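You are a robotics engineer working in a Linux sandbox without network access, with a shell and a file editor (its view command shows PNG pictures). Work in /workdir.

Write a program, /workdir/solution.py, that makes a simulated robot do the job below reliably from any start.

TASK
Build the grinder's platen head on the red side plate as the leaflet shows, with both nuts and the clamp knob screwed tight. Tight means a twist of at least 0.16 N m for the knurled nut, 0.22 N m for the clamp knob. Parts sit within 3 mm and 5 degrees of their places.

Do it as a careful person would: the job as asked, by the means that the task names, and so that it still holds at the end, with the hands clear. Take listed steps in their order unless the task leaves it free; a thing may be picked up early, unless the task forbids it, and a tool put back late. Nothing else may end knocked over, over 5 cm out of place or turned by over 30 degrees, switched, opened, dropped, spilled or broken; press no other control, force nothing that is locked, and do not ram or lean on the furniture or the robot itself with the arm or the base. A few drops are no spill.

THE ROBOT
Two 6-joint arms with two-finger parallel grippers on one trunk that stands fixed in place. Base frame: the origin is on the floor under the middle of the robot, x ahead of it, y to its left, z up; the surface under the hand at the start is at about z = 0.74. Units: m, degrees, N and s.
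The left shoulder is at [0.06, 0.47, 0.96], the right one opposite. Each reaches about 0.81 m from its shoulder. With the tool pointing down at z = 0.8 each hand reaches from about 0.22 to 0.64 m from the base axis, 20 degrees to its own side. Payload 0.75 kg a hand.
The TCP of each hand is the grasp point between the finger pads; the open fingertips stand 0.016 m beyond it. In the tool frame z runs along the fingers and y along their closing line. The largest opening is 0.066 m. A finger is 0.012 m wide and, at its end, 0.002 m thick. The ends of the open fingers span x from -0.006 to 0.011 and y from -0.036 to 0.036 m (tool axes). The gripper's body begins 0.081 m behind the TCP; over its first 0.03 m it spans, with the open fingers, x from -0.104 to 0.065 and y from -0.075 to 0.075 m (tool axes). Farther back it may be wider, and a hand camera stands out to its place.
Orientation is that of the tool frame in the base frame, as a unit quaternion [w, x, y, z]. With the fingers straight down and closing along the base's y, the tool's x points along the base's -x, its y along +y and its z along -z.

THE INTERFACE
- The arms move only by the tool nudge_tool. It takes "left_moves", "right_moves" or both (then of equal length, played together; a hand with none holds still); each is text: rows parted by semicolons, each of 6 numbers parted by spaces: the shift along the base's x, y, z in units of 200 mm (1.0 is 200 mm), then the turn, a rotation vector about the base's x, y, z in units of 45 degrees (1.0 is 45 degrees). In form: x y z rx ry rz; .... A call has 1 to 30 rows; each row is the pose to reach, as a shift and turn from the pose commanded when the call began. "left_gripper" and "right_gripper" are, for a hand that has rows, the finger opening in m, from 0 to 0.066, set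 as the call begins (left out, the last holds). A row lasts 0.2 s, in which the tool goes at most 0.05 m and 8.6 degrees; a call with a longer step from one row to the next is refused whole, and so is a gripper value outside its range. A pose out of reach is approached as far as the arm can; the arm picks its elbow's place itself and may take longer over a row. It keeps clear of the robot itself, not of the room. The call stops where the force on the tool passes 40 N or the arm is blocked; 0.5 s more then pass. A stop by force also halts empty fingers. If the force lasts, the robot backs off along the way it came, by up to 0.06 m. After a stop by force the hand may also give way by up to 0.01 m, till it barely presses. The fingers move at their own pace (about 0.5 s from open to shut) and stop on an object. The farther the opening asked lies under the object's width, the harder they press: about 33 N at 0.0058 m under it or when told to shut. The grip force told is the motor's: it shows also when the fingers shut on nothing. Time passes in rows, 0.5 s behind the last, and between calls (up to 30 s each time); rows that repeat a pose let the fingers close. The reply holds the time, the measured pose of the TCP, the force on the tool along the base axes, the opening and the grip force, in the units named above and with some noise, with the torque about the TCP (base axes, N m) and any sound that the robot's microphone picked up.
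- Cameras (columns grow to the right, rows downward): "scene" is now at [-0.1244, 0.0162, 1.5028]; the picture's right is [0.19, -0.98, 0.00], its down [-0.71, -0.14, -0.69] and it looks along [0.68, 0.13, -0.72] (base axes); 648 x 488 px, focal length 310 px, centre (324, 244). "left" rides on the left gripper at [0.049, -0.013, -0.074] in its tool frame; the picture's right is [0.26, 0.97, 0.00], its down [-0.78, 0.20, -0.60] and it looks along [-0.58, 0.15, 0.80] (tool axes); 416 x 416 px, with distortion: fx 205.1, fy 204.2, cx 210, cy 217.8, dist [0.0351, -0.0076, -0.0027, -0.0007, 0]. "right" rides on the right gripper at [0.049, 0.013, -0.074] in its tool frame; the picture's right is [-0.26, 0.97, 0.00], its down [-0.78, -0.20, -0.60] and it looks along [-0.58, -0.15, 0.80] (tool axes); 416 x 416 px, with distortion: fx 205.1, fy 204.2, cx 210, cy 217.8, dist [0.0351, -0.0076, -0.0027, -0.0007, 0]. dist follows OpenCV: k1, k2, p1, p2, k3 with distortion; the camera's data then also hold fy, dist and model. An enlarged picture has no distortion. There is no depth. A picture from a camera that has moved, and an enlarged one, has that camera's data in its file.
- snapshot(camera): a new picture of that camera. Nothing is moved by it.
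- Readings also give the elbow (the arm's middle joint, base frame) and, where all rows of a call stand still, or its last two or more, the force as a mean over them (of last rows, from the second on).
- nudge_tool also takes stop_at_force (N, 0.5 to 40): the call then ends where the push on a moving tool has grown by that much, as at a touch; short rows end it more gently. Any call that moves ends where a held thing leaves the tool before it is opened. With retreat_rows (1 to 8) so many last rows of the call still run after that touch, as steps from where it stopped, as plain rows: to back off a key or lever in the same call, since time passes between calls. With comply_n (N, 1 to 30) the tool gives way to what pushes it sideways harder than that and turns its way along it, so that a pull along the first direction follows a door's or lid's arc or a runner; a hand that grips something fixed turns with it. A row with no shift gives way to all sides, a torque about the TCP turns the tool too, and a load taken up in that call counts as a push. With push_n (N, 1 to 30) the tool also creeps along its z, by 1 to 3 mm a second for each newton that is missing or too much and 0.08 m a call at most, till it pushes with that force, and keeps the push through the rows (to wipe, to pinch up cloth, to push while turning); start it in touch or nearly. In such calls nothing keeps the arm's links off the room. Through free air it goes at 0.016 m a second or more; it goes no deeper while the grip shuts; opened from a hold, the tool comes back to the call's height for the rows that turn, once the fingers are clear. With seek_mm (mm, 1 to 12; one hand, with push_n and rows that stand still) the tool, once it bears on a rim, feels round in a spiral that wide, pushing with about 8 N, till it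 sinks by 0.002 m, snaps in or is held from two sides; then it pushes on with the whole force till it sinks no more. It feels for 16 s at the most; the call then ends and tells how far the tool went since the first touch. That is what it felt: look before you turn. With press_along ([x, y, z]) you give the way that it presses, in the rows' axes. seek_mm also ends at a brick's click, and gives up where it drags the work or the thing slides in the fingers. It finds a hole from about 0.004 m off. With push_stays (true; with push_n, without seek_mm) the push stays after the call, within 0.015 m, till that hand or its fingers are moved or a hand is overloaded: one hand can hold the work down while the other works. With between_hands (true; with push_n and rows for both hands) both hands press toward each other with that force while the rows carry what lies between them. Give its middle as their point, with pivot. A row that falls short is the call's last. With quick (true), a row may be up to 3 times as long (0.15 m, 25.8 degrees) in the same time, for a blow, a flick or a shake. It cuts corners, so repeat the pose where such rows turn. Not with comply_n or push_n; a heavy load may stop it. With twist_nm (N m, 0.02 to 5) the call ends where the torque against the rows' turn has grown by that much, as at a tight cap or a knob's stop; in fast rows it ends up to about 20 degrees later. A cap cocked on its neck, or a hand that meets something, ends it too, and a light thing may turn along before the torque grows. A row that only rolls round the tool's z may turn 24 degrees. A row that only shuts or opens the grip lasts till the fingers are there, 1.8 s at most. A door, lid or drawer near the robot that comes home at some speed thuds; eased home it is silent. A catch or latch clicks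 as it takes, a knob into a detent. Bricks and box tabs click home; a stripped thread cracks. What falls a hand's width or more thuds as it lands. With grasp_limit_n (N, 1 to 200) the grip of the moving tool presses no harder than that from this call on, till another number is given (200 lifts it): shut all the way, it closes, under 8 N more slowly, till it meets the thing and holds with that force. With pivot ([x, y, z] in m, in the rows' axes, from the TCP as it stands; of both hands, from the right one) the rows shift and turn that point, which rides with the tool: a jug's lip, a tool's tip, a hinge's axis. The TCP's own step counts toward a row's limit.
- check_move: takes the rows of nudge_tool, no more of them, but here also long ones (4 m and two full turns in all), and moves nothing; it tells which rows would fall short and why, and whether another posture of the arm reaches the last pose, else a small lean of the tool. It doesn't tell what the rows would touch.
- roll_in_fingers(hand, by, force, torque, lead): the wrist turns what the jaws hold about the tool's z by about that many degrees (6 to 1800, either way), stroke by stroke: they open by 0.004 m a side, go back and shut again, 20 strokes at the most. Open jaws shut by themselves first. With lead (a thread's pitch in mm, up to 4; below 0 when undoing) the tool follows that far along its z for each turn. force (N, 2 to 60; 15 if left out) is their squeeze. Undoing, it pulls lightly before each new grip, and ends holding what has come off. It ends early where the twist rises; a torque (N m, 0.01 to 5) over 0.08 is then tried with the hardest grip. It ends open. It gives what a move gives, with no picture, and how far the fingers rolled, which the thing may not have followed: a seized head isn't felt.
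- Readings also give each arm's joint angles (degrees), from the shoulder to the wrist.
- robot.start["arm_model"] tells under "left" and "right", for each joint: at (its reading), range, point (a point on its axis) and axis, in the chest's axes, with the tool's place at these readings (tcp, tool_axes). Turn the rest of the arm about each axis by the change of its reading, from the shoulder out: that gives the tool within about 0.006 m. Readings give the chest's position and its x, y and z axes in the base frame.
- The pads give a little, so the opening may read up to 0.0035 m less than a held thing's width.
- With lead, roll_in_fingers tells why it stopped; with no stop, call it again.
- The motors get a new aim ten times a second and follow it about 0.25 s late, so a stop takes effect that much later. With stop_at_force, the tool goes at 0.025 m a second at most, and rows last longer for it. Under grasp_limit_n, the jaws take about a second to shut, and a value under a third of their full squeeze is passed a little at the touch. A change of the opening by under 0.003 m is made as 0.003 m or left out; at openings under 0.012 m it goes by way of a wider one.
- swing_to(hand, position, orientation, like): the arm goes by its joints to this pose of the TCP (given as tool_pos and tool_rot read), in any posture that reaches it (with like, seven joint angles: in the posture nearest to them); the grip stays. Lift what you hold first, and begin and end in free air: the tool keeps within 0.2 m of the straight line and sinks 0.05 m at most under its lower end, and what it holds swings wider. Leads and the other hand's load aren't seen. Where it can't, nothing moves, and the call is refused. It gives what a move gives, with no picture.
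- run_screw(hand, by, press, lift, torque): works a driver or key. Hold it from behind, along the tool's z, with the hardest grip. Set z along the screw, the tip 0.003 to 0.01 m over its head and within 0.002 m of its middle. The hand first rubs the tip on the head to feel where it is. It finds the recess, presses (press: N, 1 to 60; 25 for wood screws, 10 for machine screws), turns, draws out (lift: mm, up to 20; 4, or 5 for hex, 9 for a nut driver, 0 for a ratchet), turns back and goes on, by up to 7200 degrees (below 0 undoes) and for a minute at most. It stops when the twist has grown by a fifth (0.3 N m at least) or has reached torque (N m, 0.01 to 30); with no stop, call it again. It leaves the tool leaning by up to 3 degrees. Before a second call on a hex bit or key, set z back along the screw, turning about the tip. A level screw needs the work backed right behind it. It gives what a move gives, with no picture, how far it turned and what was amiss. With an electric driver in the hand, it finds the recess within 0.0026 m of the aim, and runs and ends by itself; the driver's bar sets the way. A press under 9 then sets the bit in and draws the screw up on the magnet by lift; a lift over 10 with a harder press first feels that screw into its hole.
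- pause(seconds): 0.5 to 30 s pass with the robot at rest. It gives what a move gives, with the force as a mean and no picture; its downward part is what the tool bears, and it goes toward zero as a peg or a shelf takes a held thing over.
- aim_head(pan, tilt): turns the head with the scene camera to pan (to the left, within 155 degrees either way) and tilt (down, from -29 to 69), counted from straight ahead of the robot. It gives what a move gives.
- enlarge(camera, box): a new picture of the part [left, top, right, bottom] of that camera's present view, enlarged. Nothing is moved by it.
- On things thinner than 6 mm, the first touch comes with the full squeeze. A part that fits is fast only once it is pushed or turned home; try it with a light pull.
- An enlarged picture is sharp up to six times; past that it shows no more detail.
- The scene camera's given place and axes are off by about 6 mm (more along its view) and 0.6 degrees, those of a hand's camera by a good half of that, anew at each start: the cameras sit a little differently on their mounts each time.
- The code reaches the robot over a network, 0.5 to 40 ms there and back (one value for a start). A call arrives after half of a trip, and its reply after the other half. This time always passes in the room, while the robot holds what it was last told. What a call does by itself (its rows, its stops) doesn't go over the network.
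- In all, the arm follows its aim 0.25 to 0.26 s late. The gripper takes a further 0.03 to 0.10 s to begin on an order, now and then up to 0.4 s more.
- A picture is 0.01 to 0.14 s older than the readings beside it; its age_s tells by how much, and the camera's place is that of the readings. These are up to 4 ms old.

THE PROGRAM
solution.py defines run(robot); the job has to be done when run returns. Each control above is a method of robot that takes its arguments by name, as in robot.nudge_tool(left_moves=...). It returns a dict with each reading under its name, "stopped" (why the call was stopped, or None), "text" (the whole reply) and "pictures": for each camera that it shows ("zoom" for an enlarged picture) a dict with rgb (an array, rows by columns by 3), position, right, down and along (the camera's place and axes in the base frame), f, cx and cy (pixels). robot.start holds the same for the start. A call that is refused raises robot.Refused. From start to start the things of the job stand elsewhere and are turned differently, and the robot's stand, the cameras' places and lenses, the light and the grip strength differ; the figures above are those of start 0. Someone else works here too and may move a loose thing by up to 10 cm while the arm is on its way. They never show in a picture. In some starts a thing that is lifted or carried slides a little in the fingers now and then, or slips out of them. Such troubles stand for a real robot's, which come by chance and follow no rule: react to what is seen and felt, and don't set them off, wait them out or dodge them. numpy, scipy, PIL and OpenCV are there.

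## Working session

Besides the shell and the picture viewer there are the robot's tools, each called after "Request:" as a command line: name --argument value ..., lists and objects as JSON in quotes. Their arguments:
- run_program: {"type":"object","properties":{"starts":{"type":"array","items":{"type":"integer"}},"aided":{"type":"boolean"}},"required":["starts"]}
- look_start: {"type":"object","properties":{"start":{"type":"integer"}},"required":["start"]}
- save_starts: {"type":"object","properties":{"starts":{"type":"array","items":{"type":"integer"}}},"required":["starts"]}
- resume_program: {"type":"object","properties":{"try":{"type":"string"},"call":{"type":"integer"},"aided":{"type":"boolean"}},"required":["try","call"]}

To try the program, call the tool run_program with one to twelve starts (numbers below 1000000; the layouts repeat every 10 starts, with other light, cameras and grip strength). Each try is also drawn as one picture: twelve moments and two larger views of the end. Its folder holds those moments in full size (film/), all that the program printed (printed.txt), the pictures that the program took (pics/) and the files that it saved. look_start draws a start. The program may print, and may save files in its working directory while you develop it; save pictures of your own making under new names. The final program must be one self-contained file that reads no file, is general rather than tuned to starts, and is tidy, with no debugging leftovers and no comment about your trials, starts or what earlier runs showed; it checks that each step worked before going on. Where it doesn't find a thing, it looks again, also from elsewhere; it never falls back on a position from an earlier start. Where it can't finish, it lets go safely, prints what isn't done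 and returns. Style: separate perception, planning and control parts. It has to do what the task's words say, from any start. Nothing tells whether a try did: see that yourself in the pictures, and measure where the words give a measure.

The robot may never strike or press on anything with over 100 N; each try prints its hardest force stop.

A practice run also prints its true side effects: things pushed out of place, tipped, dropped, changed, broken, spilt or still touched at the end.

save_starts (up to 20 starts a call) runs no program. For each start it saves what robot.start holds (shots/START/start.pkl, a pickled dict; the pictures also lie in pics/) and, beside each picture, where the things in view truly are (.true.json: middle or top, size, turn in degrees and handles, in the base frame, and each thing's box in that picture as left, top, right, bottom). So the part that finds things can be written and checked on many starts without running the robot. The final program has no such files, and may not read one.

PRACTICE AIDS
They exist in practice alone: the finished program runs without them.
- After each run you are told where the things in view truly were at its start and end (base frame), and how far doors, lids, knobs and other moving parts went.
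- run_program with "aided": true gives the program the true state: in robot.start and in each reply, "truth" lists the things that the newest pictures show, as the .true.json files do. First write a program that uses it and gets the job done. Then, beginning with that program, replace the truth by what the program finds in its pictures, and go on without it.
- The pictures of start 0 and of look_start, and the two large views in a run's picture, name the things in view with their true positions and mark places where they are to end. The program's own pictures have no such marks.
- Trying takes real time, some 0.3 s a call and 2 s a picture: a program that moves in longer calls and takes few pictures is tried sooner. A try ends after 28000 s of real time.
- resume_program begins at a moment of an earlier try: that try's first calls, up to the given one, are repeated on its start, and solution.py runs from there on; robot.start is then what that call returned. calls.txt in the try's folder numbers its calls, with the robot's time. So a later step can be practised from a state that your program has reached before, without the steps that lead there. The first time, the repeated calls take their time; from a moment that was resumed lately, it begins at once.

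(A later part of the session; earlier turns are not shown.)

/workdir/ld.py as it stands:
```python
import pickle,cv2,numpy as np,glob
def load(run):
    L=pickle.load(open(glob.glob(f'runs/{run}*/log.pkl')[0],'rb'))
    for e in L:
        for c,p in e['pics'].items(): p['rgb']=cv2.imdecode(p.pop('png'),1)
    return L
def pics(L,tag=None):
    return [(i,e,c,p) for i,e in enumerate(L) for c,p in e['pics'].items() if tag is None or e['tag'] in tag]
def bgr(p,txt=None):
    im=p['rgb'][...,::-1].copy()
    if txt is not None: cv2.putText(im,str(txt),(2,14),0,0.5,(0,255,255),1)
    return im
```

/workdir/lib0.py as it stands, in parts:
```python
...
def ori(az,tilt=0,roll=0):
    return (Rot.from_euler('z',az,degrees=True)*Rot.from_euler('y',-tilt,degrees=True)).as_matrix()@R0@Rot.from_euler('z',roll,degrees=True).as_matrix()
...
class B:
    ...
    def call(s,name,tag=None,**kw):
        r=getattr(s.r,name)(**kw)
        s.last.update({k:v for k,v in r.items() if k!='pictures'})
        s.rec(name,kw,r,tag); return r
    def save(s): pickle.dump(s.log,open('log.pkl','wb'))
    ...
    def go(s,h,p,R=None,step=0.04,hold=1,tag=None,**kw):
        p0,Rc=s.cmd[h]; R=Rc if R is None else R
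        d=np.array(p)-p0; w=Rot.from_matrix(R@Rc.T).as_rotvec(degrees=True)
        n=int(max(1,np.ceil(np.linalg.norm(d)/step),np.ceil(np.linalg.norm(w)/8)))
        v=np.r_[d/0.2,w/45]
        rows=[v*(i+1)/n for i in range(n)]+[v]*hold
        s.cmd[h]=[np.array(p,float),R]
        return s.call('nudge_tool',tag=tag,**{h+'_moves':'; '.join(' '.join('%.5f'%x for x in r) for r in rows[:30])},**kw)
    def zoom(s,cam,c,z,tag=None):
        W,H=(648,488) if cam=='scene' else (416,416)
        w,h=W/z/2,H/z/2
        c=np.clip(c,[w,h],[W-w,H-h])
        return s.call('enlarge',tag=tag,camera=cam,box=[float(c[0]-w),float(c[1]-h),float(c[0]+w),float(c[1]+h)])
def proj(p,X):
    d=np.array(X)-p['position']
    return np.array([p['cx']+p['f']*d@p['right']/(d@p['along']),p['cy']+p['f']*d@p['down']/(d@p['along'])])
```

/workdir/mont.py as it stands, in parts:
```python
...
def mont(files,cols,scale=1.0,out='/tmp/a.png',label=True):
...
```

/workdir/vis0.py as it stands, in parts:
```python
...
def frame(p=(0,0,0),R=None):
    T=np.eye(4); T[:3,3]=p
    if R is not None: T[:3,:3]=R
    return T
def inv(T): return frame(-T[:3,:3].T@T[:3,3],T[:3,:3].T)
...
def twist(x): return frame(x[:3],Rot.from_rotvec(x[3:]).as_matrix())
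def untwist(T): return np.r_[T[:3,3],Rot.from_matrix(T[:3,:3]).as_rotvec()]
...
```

View /tmp/a.png

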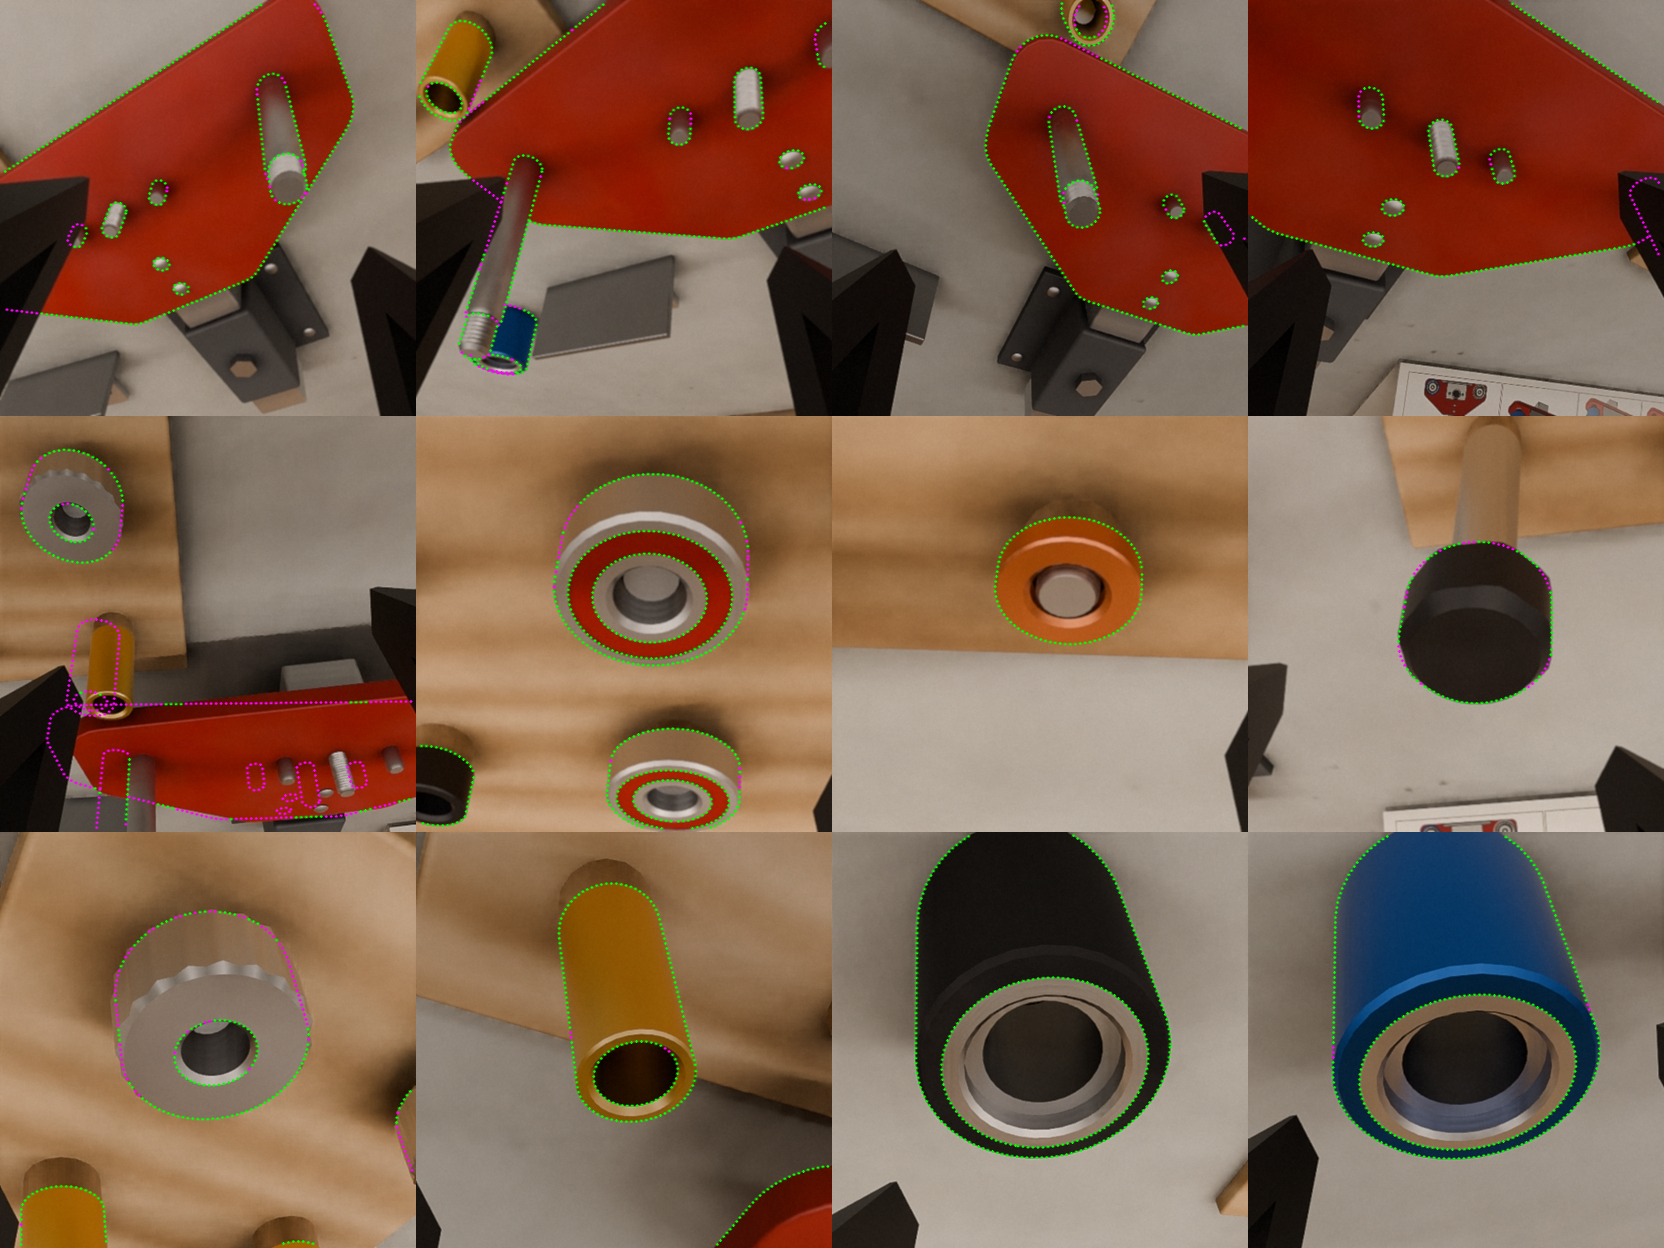

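```bash
cd /workdir
cat > kin0.py <<'EOF'
from vis0 import *
J6=[0,1,3,4,5,6]
SH={'left':np.array([0.06,0.47,0.96]),'right':np.array([0.06,-0.47,0.96])}
LINK=np.array([[0,0,0],[0,0,0],[0.05955,0,0.3],[0,0,0.2],[0,0,0.1],[0,0,0.1047]]); TIP=np.array([0,0,0.095])
def axes(h):
    s=-1 if h=='left' else 1
    return np.array([[0,0,s],[0,1,0],[0,1,0],[0,0,s],[0,1,0],[0,0,s]],float)
def chain(h,q):
    A=axes(h); Rs=Rot.from_rotvec(A*np.asarray(q)[:,None]).as_matrix(); p=SH[h].copy(); R=np.eye(3); P=[];W=[];RR=[]
    for k in range(6):
        p=p+R@LINK[k]; P.append(p); W.append(R@A[k]); R=R@Rs[k]; RR.append(R)
    return frame(p+R@TIP,R),np.array(P),np.array(W),RR
def fk(h,q): return chain(h,q)[0]
def jac(h,q):
    T,P,W,_=chain(h,q); return np.c_[np.cross(W,T[:3,3]-P),W].T
def diff(A,B): return np.r_[A[:3,3]-B[:3,3],Rot.from_matrix(A[:3,:3]@B[:3,:3].T).as_rotvec()]
def q2R(q): return Rot.from_quat([q[1],q[2],q[3],q[0]]).as_matrix()
def joints(h,r):
    q=np.radians(np.array(r[h+'_joint angles'])[J6]); T=frame(r[h+'_tool_pos'],q2R(r[h+'_tool_rot']))
    w=np.array([2e4]*3+[1500]*3); J=jac(h,q)*w[:,None]
    return q+np.linalg.solve(J.T@J+np.eye(6)*2000**2,J.T@(diff(T,fk(h,q))*w))
def ik(h,T,q):
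    q=np.array(q,float)
    for _ in range(40):
        e=diff(T,fk(h,q)); J=jac(h,q); d=np.linalg.solve(J.T@J+1e-6*np.eye(6),J.T@e); q+=d*min(1,0.3/max(abs(d).max(),1e-9))
        if abs(d).max()<1e-7: break
    return q
MASS=[0,0.8,0.32,0.41,0.12,0.75]; COM=np.array([[0,0,0],[0.01,0,0.21],[0,0,0.105],[0,0,0.05],[0,0,0.045],[-0.012,0,0.0]])
def gravity(h,q):
    T,P,W,RR=chain(h,q); C=[P[k]+RR[k]@COM[k] for k in range(6)]
    return np.array([sum(W[j]@np.cross(C[k]-P[j],[0,0,-9.81*MASS[k]]) for k in range(j,6)) for j in range(6)])
EOF
cat > /tmp/t.py <<'EOF'
import sys; sys.path.insert(0,'/workdir')
from kin0 import *; import pickle; from ld import *
from scipy.optimize import least_squares
np.set_printoptions(suppress=True,precision=2,linewidth=200)
O=pickle.load(open('poses0.pkl','rb'))
Ls={r:load(r) for r in('006','007')}
for h in SH:
    D=[o for o in O if o['h']==h and o['q']>0.6]
    for o in D:
        o['qq']=joints(h,o['read']); o['g']=gravity(h,o['qq'])
        e=Ls[o['run']][o['i']]; o['qc']=ik(h,frame(*e['cmd'][h]),o['qq'])
        o['W']=np.linalg.cholesky(np.linalg.inv(o['cov']*4+np.diag([.0003]*3+[.001]*3)**2)).T
    M=np.mean([untwist(inv(fk(h,o['qq']))@o['told']) for o in D],0); print(h,'told mount',M[:3]*1000,np.std([untwist(inv(fk(h,o['qq']))@o['told']) for o in D],0)*1000); M=twist(M)
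    def pred(x,o): return fk(h,o['qq']+x[:6]+x[6:12]*o['g'])@M@twist(x[12:18])
    def res(x): return np.r_[np.concatenate([o['W']@untwist(inv(o['T'])@pred(x,o)) for o in D]),x[:6]/0.03,x[6:12]/0.05,x[12:15]/0.003,x[15:18]/0.006]
    x=least_squares(res,np.zeros(18),loss='soft_l1').x
    print('off',np.degrees(x[:6]),'comp deg/Nm',np.degrees(x[6:12]),'mount',x[12:15]*1000,np.degrees(x[15:18]))
    for o in D:
        if np.sqrt(np.trace(o['cov'][3:,3:]))>0.003: continue
        T=o['T']@inv(M@twist(x[12:18])); 
        qt=ik(h,T,o['qq']); d=diff(o['T'],pred(x,o))
        print(o['run'],o['i'],'res',(d[:3]*1000).round(1),np.degrees(d[3:]).round(1),'dq',np.degrees(qt-o['qq']).round(1),'g',o['g'].round(1)[1:],'lag',np.degrees(o['qq']-o['qc']).round(1))
EOF
python3 /tmp/t.py
```

```text
left told mount [ 48.75 -13.94 -73.89] [0.29 0.16 0.14 0.7  0.59 0.65]
off [ 0.45 -2.44  2.03  0.17 -3.26 -1.78] comp deg/Nm [ 0.    0.14 -0.07 -0.15  0.3   0.06] mount [-2.43 -1.57 -5.05] [-0.02  0.16  0.24]
006 12 res [-2.2  0.1 -0. ] [ 0.  -0.2  0. ] dq [ 0.6 -2.1  3.5  0.  -4.1 -1.6] g [ 9.4  4.  -0.   0.1  0. ] lag [-0.7  0.7 -0.7  1.   0.8 -0.1]
006 15 res [-0.9  0.1 -0.1] [-0.1 -0.2 -0. ] dq [ 0.5 -1.6  2.5  0.1 -3.8 -1.7] g [ 9.4  4.  -0.   0.1  0. ] lag [-0.6  1.1 -0.4  1.1  0.4 -0.4]
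006 24 res [-1.3  0.5  0.3] [ 0.1 -0.4  0. ] dq [ 0.6 -1.6  2.6 -0.3 -3.8 -1.6] g [ 9.7  4.2 -0.   0.4  0. ] lag [-0.5 -0.3  0.3  1.5  0.1 -1.3]
006 31 res [-1.5 -1.3 -1. ] [ 0.2 -0.2  0. ] dq [ 0.8 -1.1  1.7 -0.4 -3.1 -1.2] g [ 8.3  3.7  0.2  0.2 -0. ] lag [-0.3  0.1  0.5  0.5 -0.2 -0.8]
007 10 res [-0.  -0.  -0.5] [ 0.1 -0.3 -0.1] dq [ 0.6 -1.7  1.9 -1.3 -3.5 -0.4] g [ 5.4  2.7 -0.   0.4  0. ] lag [-0.7 -0.1  0.2  6.7  0.6 -7.2]
007 18 res [ 0.5 -1.2 -0.7] [0.2 0.  0.1] dq [ 0.6 -1.2  1.5 -0.  -3.1 -1.4] g [ 6.8  3.1 -0.   0.1  0. ] lag [-0.5 -1.2  1.4  1.3 -0.  -1.3]
007 21 res [-0.1 -0.7  0.1] [ 0.3 -0.  -0. ] dq [ 0.7 -1.6  1.7 -1.7 -2.9  0.1] g [ 5.8  2.8 -0.   0.4  0. ] lag [-0.6  0.1  0.2  5.6  0.6 -5.8]
007 24 res [ 0.2 -1.4 -2.1] [-0.  -0.1  0.2] dq [ 0.6 -1.1  1.7  0.2 -3.6 -1.5] g [ 7.5  3.2 -0.  -0.1  0. ] lag [-0.4 -1.   1.3  1.   0.1 -1. ]
right told mount [ 48.56  12.29 -73.99] [0.29 0.3  0.14 0.76 0.84 0.64]
off [-0.07  0.85 -0.88 -0.15  1.33  2.15] comp deg/Nm [-0.   -0.05  0.01 -0.43 -0.09  1.76] mount [-1.79  0.78  2.2 ] [0.11 0.19 0.28]
006 86 res [1.4 0.1 0.8] [-0.1  0.3 -0.1] dq [-0.2  1.  -2.1 -0.   2.2  2.2] g [ 9.1  4.  -0.   0.2  0. ] lag [-0.6 -0.1  0.7  0.9  0.  -0.2]
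006 89 res [1.  0.1 0.4] [-0.   0.2 -0.1] dq [-0.2  0.7 -1.5 -0.   1.8  2.1] g [ 9.1  4.  -0.   0.2  0. ] lag [-0.6  0.4 -0.2  0.9  0.2 -0.3]
006 94 res [ 0.8 -0.6  0.3] [ 0.   0.1 -0. ] dq [-0.2  0.5 -1.   0.   1.5  2.1] g [ 8.9  4.  -0.2  0.1  0. ] lag [-0.2  0.8 -1.   1.2  1.9 -0.2]
006 96 res [ 1.  -0.1  0.3] [ 0.   0.2 -0. ] dq [-0.2  0.6 -1.3  0.1  1.7  2. ] g [ 9.4  4.3 -0.   0.4  0. ] lag [-0.6 -0.2  0.9  1.4  0.2 -1.3]
006 98 res [ 0.7  0.1 -0. ] [ 0.1  0.1 -0. ] dq [-0.2  0.5 -1.1  0.1  1.4  2.1] g [ 9.4  4.2 -0.   0.4  0. ] lag [-0.6 -0.5  0.8  1.4 -0.2 -1.2]
006 101 res [ 1.1 -0.2  0.6] [-0.   0.2 -0.1] dq [-0.2  0.6 -1.4  0.1  1.8  2.1] g [ 9.1  4.3 -0.   0.5  0. ] lag [-0.5  1.7  0.4  1.2  0.1 -1.1]
007 71 res [-0.1 -0.3  1.1] [0.2 0.1 0.1] dq [-0.1  0.3 -0.8  0.1  1.4  1.9] g [ 7.4  3.3 -0.   0.1  0. ] lag [-0.7 -0.8  1.2  1.  -0.1 -0.9]
007 74 res [-0.6  0.   0.7] [ 0.2  0.2 -0. ] dq [-0.1  0.4 -0.8  0.7  1.4  1.4] g [ 6.4  3.  -0.   0.4  0. ] lag [-0.6  0.5  0.2  3.8  0.3 -3.8]
007 82 res [-0.1  0.1  0.2] [-0.   0.1  0. ] dq [-0.1  0.4 -0.9 -0.1  1.5  2.1] g [ 8.2  3.6 -0.   0.1  0. ] lag [-0.3 -0.7  1.5  0.8 -0.4 -0.7]
007 85 res [-0.3  0.1  0.1] [ 0.1  0.1 -0. ] dq [-0.1  0.5 -0.8  0.2  1.3  1.9] g [ 7.1  3.4 -0.   0.4  0. ] lag [-0.3  0.7  0.4  2.  -0.  -2.1]
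007 88 res [0.5 0.3 0.6] [0.1 0.  0.1] dq [-0.1  0.5 -1.2 -0.1  1.6  2. ] g [ 8.9  3.6 -0.  -0.1  0. ] lag [-0.4 -0.6  1.4  0.7 -0.5 -0.5]
007 93 res [-0.2  0.5 -0.2] [-0.  -0.1 -0.2] dq [ 0.   0.6 -0.8 -0.2  1.2  2.4] g [ 5.7  3.  -0.   0.1  0. ] lag [-0.4 -0.9  1.   0.9  0.2 -1.1]
007 96 res [-0.5  0.5 -0.5] [ 0.1 -0.1 -0.1] dq [ 0.   0.6 -0.7 -0.1  1.   2.3] g [ 4.7  2.8 -0.   0.4  0. ] lag [-0.4 -0.  -0.   5.5  0.7 -5.9]
```

```bash
cd /workdir && cat > /tmp/t.py <<'EOF'
import sys; sys.path.insert(0,'/workdir')
from kin0 import *; import pickle; from ld import *
from scipy.optimize import least_squares
np.set_printoptions(suppress=True,precision=2,linewidth=200)
for h in SH:
    D=[]
    for r in('006','007'):
        L=load(r)
        for e in L:
            if e['name']=='nudge_tool' and h+'_moves' in e['kw']:
                q=joints(h,e); J=jac(h,q)
                D.append(dict(q=q,tau=J.T@np.r_[e[h+'_ft_force'],e[h+'_ft_torque']],g=gravity(h,q),c=e['cmd'][h],tag=e['tag']))
    R00=q2R(L[0][h+'_tool_rot'])
    def lag(x,d): return ik(h,frame(d['c'][0]+x[:3],d['c'][1]@R00.T@Rot.from_rotvec(x[3:6]).as_matrix()@np.diag([-1,1,-1])),d['q'])-d['q']
    D=[d for d in D if d['q'][2]>0.45]
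    TA=np.array([d['tau'] for d in D]); Gv=np.array([d['g'] for d in D])
    def fit(x):
        Lg=np.array([lag(x,d) for d in D]); R=[];C=[]
        for j in range(6):
            A=np.c_[TA[:,j],Gv[:,j]*(j in(1,2,4))]; c=np.linalg.lstsq(A,Lg[:,j],rcond=None)[0]; R.append(Lg[:,j]-A@c); C.append(c)
        return np.array(R),np.array(C),Lg
    x=least_squares(lambda x:fit(x)[0].ravel()*500,np.zeros(6),loss='soft_l1',max_nfev=8).x
    R,C,Lg=fit(x)
    print(h,'cmd off',x[:3]*1000,np.degrees(x[3:]),'\n deg/Nm',np.degrees(C[:,0]),'deg/Nm grav',np.degrees(C[:,1]).round(3),'res',np.degrees(R.std(1)))
    dq=np.diff([d['q'] for d in D],axis=0)
    for j in range(6):
        up=np.r_[False,dq[:,j]>0.003]; dn=np.r_[False,dq[:,j]<-0.003]; sm=np.array([d['tag']=='sm' for d in D])
        l=np.degrees(Lg[:,j]-C[j,1]*Gv[:,j])
        print(j,'big up %.2f+-%.2f dn %.2f+-%.2f'%(l[up&~sm].mean(),l[up&~sm].std(),l[dn&~sm].mean(),l[dn&~sm].std()),'small up',l[up&sm].round(2)[:6],'dn',l[dn&sm].round(2)[:6],'tau',TA[up,j].mean().round(2),TA[dn,j].mean().round(2))
    if h=='left':
        for k in range(1,17): print(np.degrees(dq[k-1]).round(0),np.degrees(Lg[k]),TA[k],Gv[k][1:3])
EOF
python3 /tmp/t.py 2>&1 | grep -v Warn
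```

```text
left cmd off [ 1.67 -1.01  7.69] [ 0.05 -0.09 -0.19] 
 deg/Nm [-0.28  0.33 -0.28  0.38  0.07 -3.95] deg/Nm grav [ 0.   -0.11 -0.19  0.   -0.94  0.  ] res [0.23 0.62 0.29 0.15 0.22 0.16]
0 big up 0.09+-0.10 dn -0.21+-0.22 small up [0.23 0.31] dn [] tau -0.0 0.1
1 big up 0.69+-0.23 dn -0.60+-0.35 small up [0.86 0.79 0.75 0.97 0.7  0.58] dn [-1.05 -1.01 -0.98 -1.13 -1.05 -1.09] tau 0.62 -0.21
2 big up 0.47+-0.31 dn -0.50+-0.35 small up [0.21 0.58 0.79 0.47 0.41 0.34] dn [-0.85 -0.88 -0.82 -1.21 -0.65 -0.63] tau -1.71 1.92
3 big up 0.01+-0.20 dn -0.02+-0.21 small up [] dn [0.03] tau 0.01 0.02
4 big up -0.01+-0.28 dn -0.08+-0.28 small up [ 0.31  0.36  0.31  0.47  0.2  -0.05] dn [ 0.01  0.06 -0.08 -0.18 -0.07 -0.05] tau 1.31 -0.91
5 big up 0.14+-0.27 dn -0.13+-0.19 small up [-0.14  0.29] dn [] tau -0.03 0.02
[ 64.  57. -57.   1.  -0.  22.] [ 0.11 -0.48 -0.93  0.07 -0.29 -0.5 ] [-0.24  0.51  1.9  -0.11  1.36  0.03] [7.81 3.97]
[  0.  21. -31.   0.   5.  -0.] [ 0.28 -0.54 -0.92  0.01 -0.15 -0.26] [-0.41  1.15  2.16 -0.18  2.05  0.06] [9.42 3.99]
[  0.  -1.  11.   0. -10.  -0.] [ 0.23 -1.49 -0.38 -0.03 -0.15 -0.16] [-0.07 -0.91 -2.02  0.01 -1.69  0.05] [9.41 4.04]
[  4.  -7.  14. -11. -13.  45.] [ 0.21 -1.86 -0.6  -0.2   0.15  0.44] [ 0.5   0.82 -1.34  0.12 -1.63 -0.03] [9.   4.07]
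[ -6.   3.  -9.  18.  10. -88.] [-0.41 -0.26 -1.39  0.18  0.21 -0.07] [0.43 0.47 1.36 0.04 1.2  0.02] [9.2  4.04]
[  8.   5.  -6.  -7. -14.  42.] [ 0.1  -0.32 -1.56 -0.19 -0.17  0.26] [ 0.39  1.27  2.47  0.12  2.06 -0.02] [9.72 4.27]
[ 0.  1.  7.  0. -9. -0.] [ 0.08 -0.32 -0.45 -0.2  -0.21  0.17] [-0.11 -1.48 -1.07 -0.01 -0.33  0.01] [9.75 4.25]
[-0. -7.  2. -0. -1. -0.] [ 0.13 -2.1  -0.18  0.01 -0.46  0.15] [ 0.11 -0.14 -1.91 -0.01 -1.74 -0.02] [9.39 4.36]
[ 7. -5. 18. -7.  8. 34.] [ 0.05 -1.85 -0.11  0.06 -0.42  0.37] [ 0.36 -0.15 -1.77  0.05 -1.47 -0.03] [8.57 3.94]
[  3.  -1.  12. -12. -16.  21.] [ 0.16 -1.21  0.04 -0.55 -0.67  0.47] [ 0.25 -0.36 -1.65 -0.11 -1.03 -0.03] [8.32 3.74]
[ -4.   9. -49.  18.  53. -14.] [-0.51 -0.93 -0.15  0.09 -0.64 -0.28] [-0.14  1.37  2.2  -0.13  1.92  0.07] [9.09 3.85]
[ -8. -21.  47.   1. -25. -41.] [-0.32 -1.41 -0.63 -0.03  0.06 -0.26] [ 0.28  0.03 -1.34  0.2  -1.12  0.11] [7.44 3.87]
[-12.   9. -17.   0.   8. -40.] [-0.14 -0.48 -0.93  0.14 -0.34 -0.22] [0.46 0.58 2.05 0.16 1.51 0.04] [8.32 3.92]
[-10.  -8.  24.  -0. -17.  39.] [-0.2  -1.56 -0.35 -0.02 -0.13  0.44] [ 0.01 -0.06 -1.74 -0.07 -1.24 -0.09] [7.43 3.7 ]
[  3. -10.  15.  -0.  -5.   0.] [ 0.04 -1.47 -0.08  0.07 -0.39 -0.12] [-0.11 -0.1  -1.8  -0.01 -1.16 -0.01] [6.36 3.56]
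[ -0. -10.  17.   1. -27.  -1.] [ 0.07 -1.1   0.09  0.25 -1.02 -0.37] [ 0.11 -0.23 -1.66  0.08 -0.86  0.04] [5.31 3.61]
right cmd off [0.81 1.08 7.79] [ 0.01 -0.03  0.24] 
 deg/Nm [-0.28  0.44 -0.25  0.34  0.04 -4.56] deg/Nm grav [ 0.   -0.17 -0.13  0.   -0.67  0.  ] res [0.21 0.63 0.26 0.16 0.18 0.22]
0 big up 0.23+-0.08 dn -0.15+-0.17 small up [0.12] dn [-0.23] tau -0.17 0.15
1 big up 0.94+-0.32 dn -0.52+-0.23 small up [0.78 0.86 1.   0.94 0.9 ] dn [-0.81 -0.81 -0.78 -0.7  -0.78 -0.57] tau 0.59 -0.11
2 big up 0.34+-0.29 dn -0.59+-0.34 small up [0.64 0.42 0.77 0.57 0.75 0.71] dn [-0.05 -0.22 -0.47 -0.42 -0.38 -0.2 ] tau -1.63 2.02
3 big up -0.04+-0.27 dn -0.10+-0.15 small up [] dn [] tau -0.0 -0.0
4 big up 0.14+-0.25 dn -0.01+-0.17 small up [-0.24  0.03  0.07 -0.07  0.24  0.14] dn [-0.21 -0.01 -0.08 -0.18 -0.18 -0.15] tau 0.78 -0.83
5 big up 0.25+-0.27 dn -0.04+-0.36 small up [0.18] dn [-0.29 -0.29] tau -0.03 0.03
```

```bash
cd /workdir
cat lib0.py - > solution.py <<'EOF'
def run(robot):
    b=B(robot)
    try: main(b)
    finally: b.save()
def main(b):
    b.go('right',[0.25,-0.55,1.05]); b.go('left',[0.33,0.05,1.05],hold=4,left_gripper=0.03)
    b.call('aim_head',pan=5,tilt=42)
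    p=b.call('snapshot',camera='scene')['pictures']['scene']
    for R in [ori(-90,40),ori(-90,40,-90),ori(-90,0,0),ori(-90,85,0),ori(-90,85,-48),ori(-90,85,42),ori(-90,85,-90)]:
        P=np.array([0.36,0.0,1.0]); b.go('left',P,R,hold=3)
        b.zoom('scene',proj(p,P-0.06*R[:,2]),4,'grip')
        b.call('snapshot',camera='left',tag='x')
EOF
python3 - <<'EOF'
from ld import *; from mont import mont; from lib0 import *
L=load('007')
P=pics(L,['fingz'])
mont([bgr(P[k][3],P[k][0]) for k in(0,2,6,8)],2,1.5,'/tmp/b.png')
for i,e,c,p in P: print(i,e['read']['left_opening'],e['read']['right_opening'],p['f'],p['cx'],p['cy'])
EOF
```

```text
52 0.066 0.066 412.7 211.6 242.2
55 0.0499 0.066 412.7 211.6 242.2
58 0.0319 0.066 412.7 211.6 242.2
61 0.0199 0.066 412.7 211.6 242.2
64 0.01 0.066 412.7 211.6 242.2
67 0.0 0.066 412.7 211.6 242.2
114 0.0 0.066 412.7 211.6 242.2
117 0.0 0.0499 412.7 211.6 242.2
120 0.0 0.0319 412.7 211.6 242.2
123 0.0 0.0199 412.7 211.6 242.2
126 0.0 0.01 412.7 211.6 242.2
129 0.0 0.0 412.7 211.6 242.2
```

Request:
run_program --starts '[0]'

```text
start 0: the program ran to its end; ended at 31 s after 25 calls; force stops 0; side effects: none; picture: runs/008_start0/film.png
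truly, at the start (base frame, m): short spacer middle [0.409, 0.233, 0.763], turned -96.0 degrees; sealed bearing middle [0.422, 0.357, 0.762], turned -96.0 degrees; distance sleeve middle [0.452, -0.095, 0.775], turned -93.0 degrees; rubber tyred wheel middle [0.382, -0.292, 0.764], turned -77.0 degrees; sealed bearing middle [0.484, 0.35, 0.762], turned -96.0 degrees; thrust washer middle [0.546, 0.344, 0.759], turned -96.0 degrees; short spacer middle [0.471, 0.227, 0.763], turned -96.0 degrees; sealed bearing middle [0.416, 0.295, 0.762], turned -96.0 degrees; distance sleeve middle [0.449, -0.157, 0.775], turned -93.0 degrees; blue idler wheel middle [0.639, -0.301, 0.764], turned -71.0 degrees; sealed bearing middle [0.478, 0.289, 0.762], turned -96.0 degrees; thrust washer middle [0.539, 0.282, 0.759], turned -96.0 degrees; flat platen middle [0.652, -0.174, 0.772], turned -96.0 degrees; knurled nut middle [0.391, -0.092, 0.764], turned -93.0 degrees; knurled nut middle [0.387, -0.154, 0.764], turned -93.0 degrees; clamp knob middle [0.533, 0.221, 0.795], turned -96.0 degrees
truly, at the end (base frame, m): short spacer middle [0.409, 0.233, 0.763], turned -96.0 degrees; sealed bearing middle [0.422, 0.357, 0.762], turned -96.0 degrees; distance sleeve middle [0.452, -0.095, 0.775], turned -93.0 degrees; rubber tyred wheel middle [0.382, -0.292, 0.764], turned -77.0 degrees; sealed bearing middle [0.484, 0.35, 0.762], turned -96.0 degrees; short spacer middle [0.471, 0.227, 0.763], turned -96.0 degrees; sealed bearing middle [0.416, 0.295, 0.762], turned -96.0 degrees; distance sleeve middle [0.449, -0.157, 0.775], turned -93.0 degrees; blue idler wheel middle [0.639, -0.301, 0.764], turned -71.0 degrees; sealed bearing middle [0.478, 0.289, 0.762], turned -96.0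 degrees; flat platen middle [0.652, -0.174, 0.772], turned -96.0 degrees; knurled nut middle [0.391, -0.092, 0.764], turned -93.0 degrees; knurled nut middle [0.387, -0.154, 0.764], turned -93.0 degrees; clamp knob middle [0.533, 0.221, 0.795], turned -96.0 degrees; sleeve board middle [0.42, -0.125, 0.754], turned -93.0 degrees; bearing board middle [0.478, 0.289, 0.755], turned -96.0 degrees
```

```bash
cd /workdir && python3 - <<'EOF'
from ld import *; from mont import mont; from lib0 import *
from kin0 import joints,fk
L=load('008'); ims=[]
for i,e,c,p in pics(L,['grip']):
    q=joints('left',e['read'])+np.radians([0.55,-1.5,1.8,0,-3.3,-1.6]); T=fk('left',q)
    v=T[:3,:3].T@(p['position']-T[:3,3]); print(i,(v/np.linalg.norm(v)).round(2))
    im=bgr(p,i); im=np.clip((im/255.)**0.6*255,0,255).astype(np.uint8)
    ax=1 if abs(v[0])>abs(v[1]) else 0
    for a in np.arange(-0.12,0.121,0.02):
        for z in np.arange(-0.2,0.021,0.02):
            X=np.zeros(3);X[ax]=a;X[2]=z; u=proj(p,T[:3,:3]@X+T[:3,3]+[0.008,0.01,0]*np.array([-1,-1,0]))
            cv2.circle(im,(int(u[0]),int(u[1])),2 if abs(a)>1e-6 and abs(z)>1e-6 else 3,(0,255,255) if abs(a)>1e-6 and abs(z)>1e-6 else (0,0,255),-1)
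    ims.append(im)
mont([ims[4],ims[5]],2,1.2,'/tmp/a.png')
EOF
```

```text
6 [-0.49 -0.67 -0.56]
9 [ 0.65 -0.49 -0.58]
12 [ 0.02 -0.72 -0.7 ]
15 [-0.66 -0.75 -0.05]
18 [ 0.11 -0.99 -0.09]
21 [-0.99 -0.13 -0.07]
24 [ 0.74 -0.66 -0.14]
```

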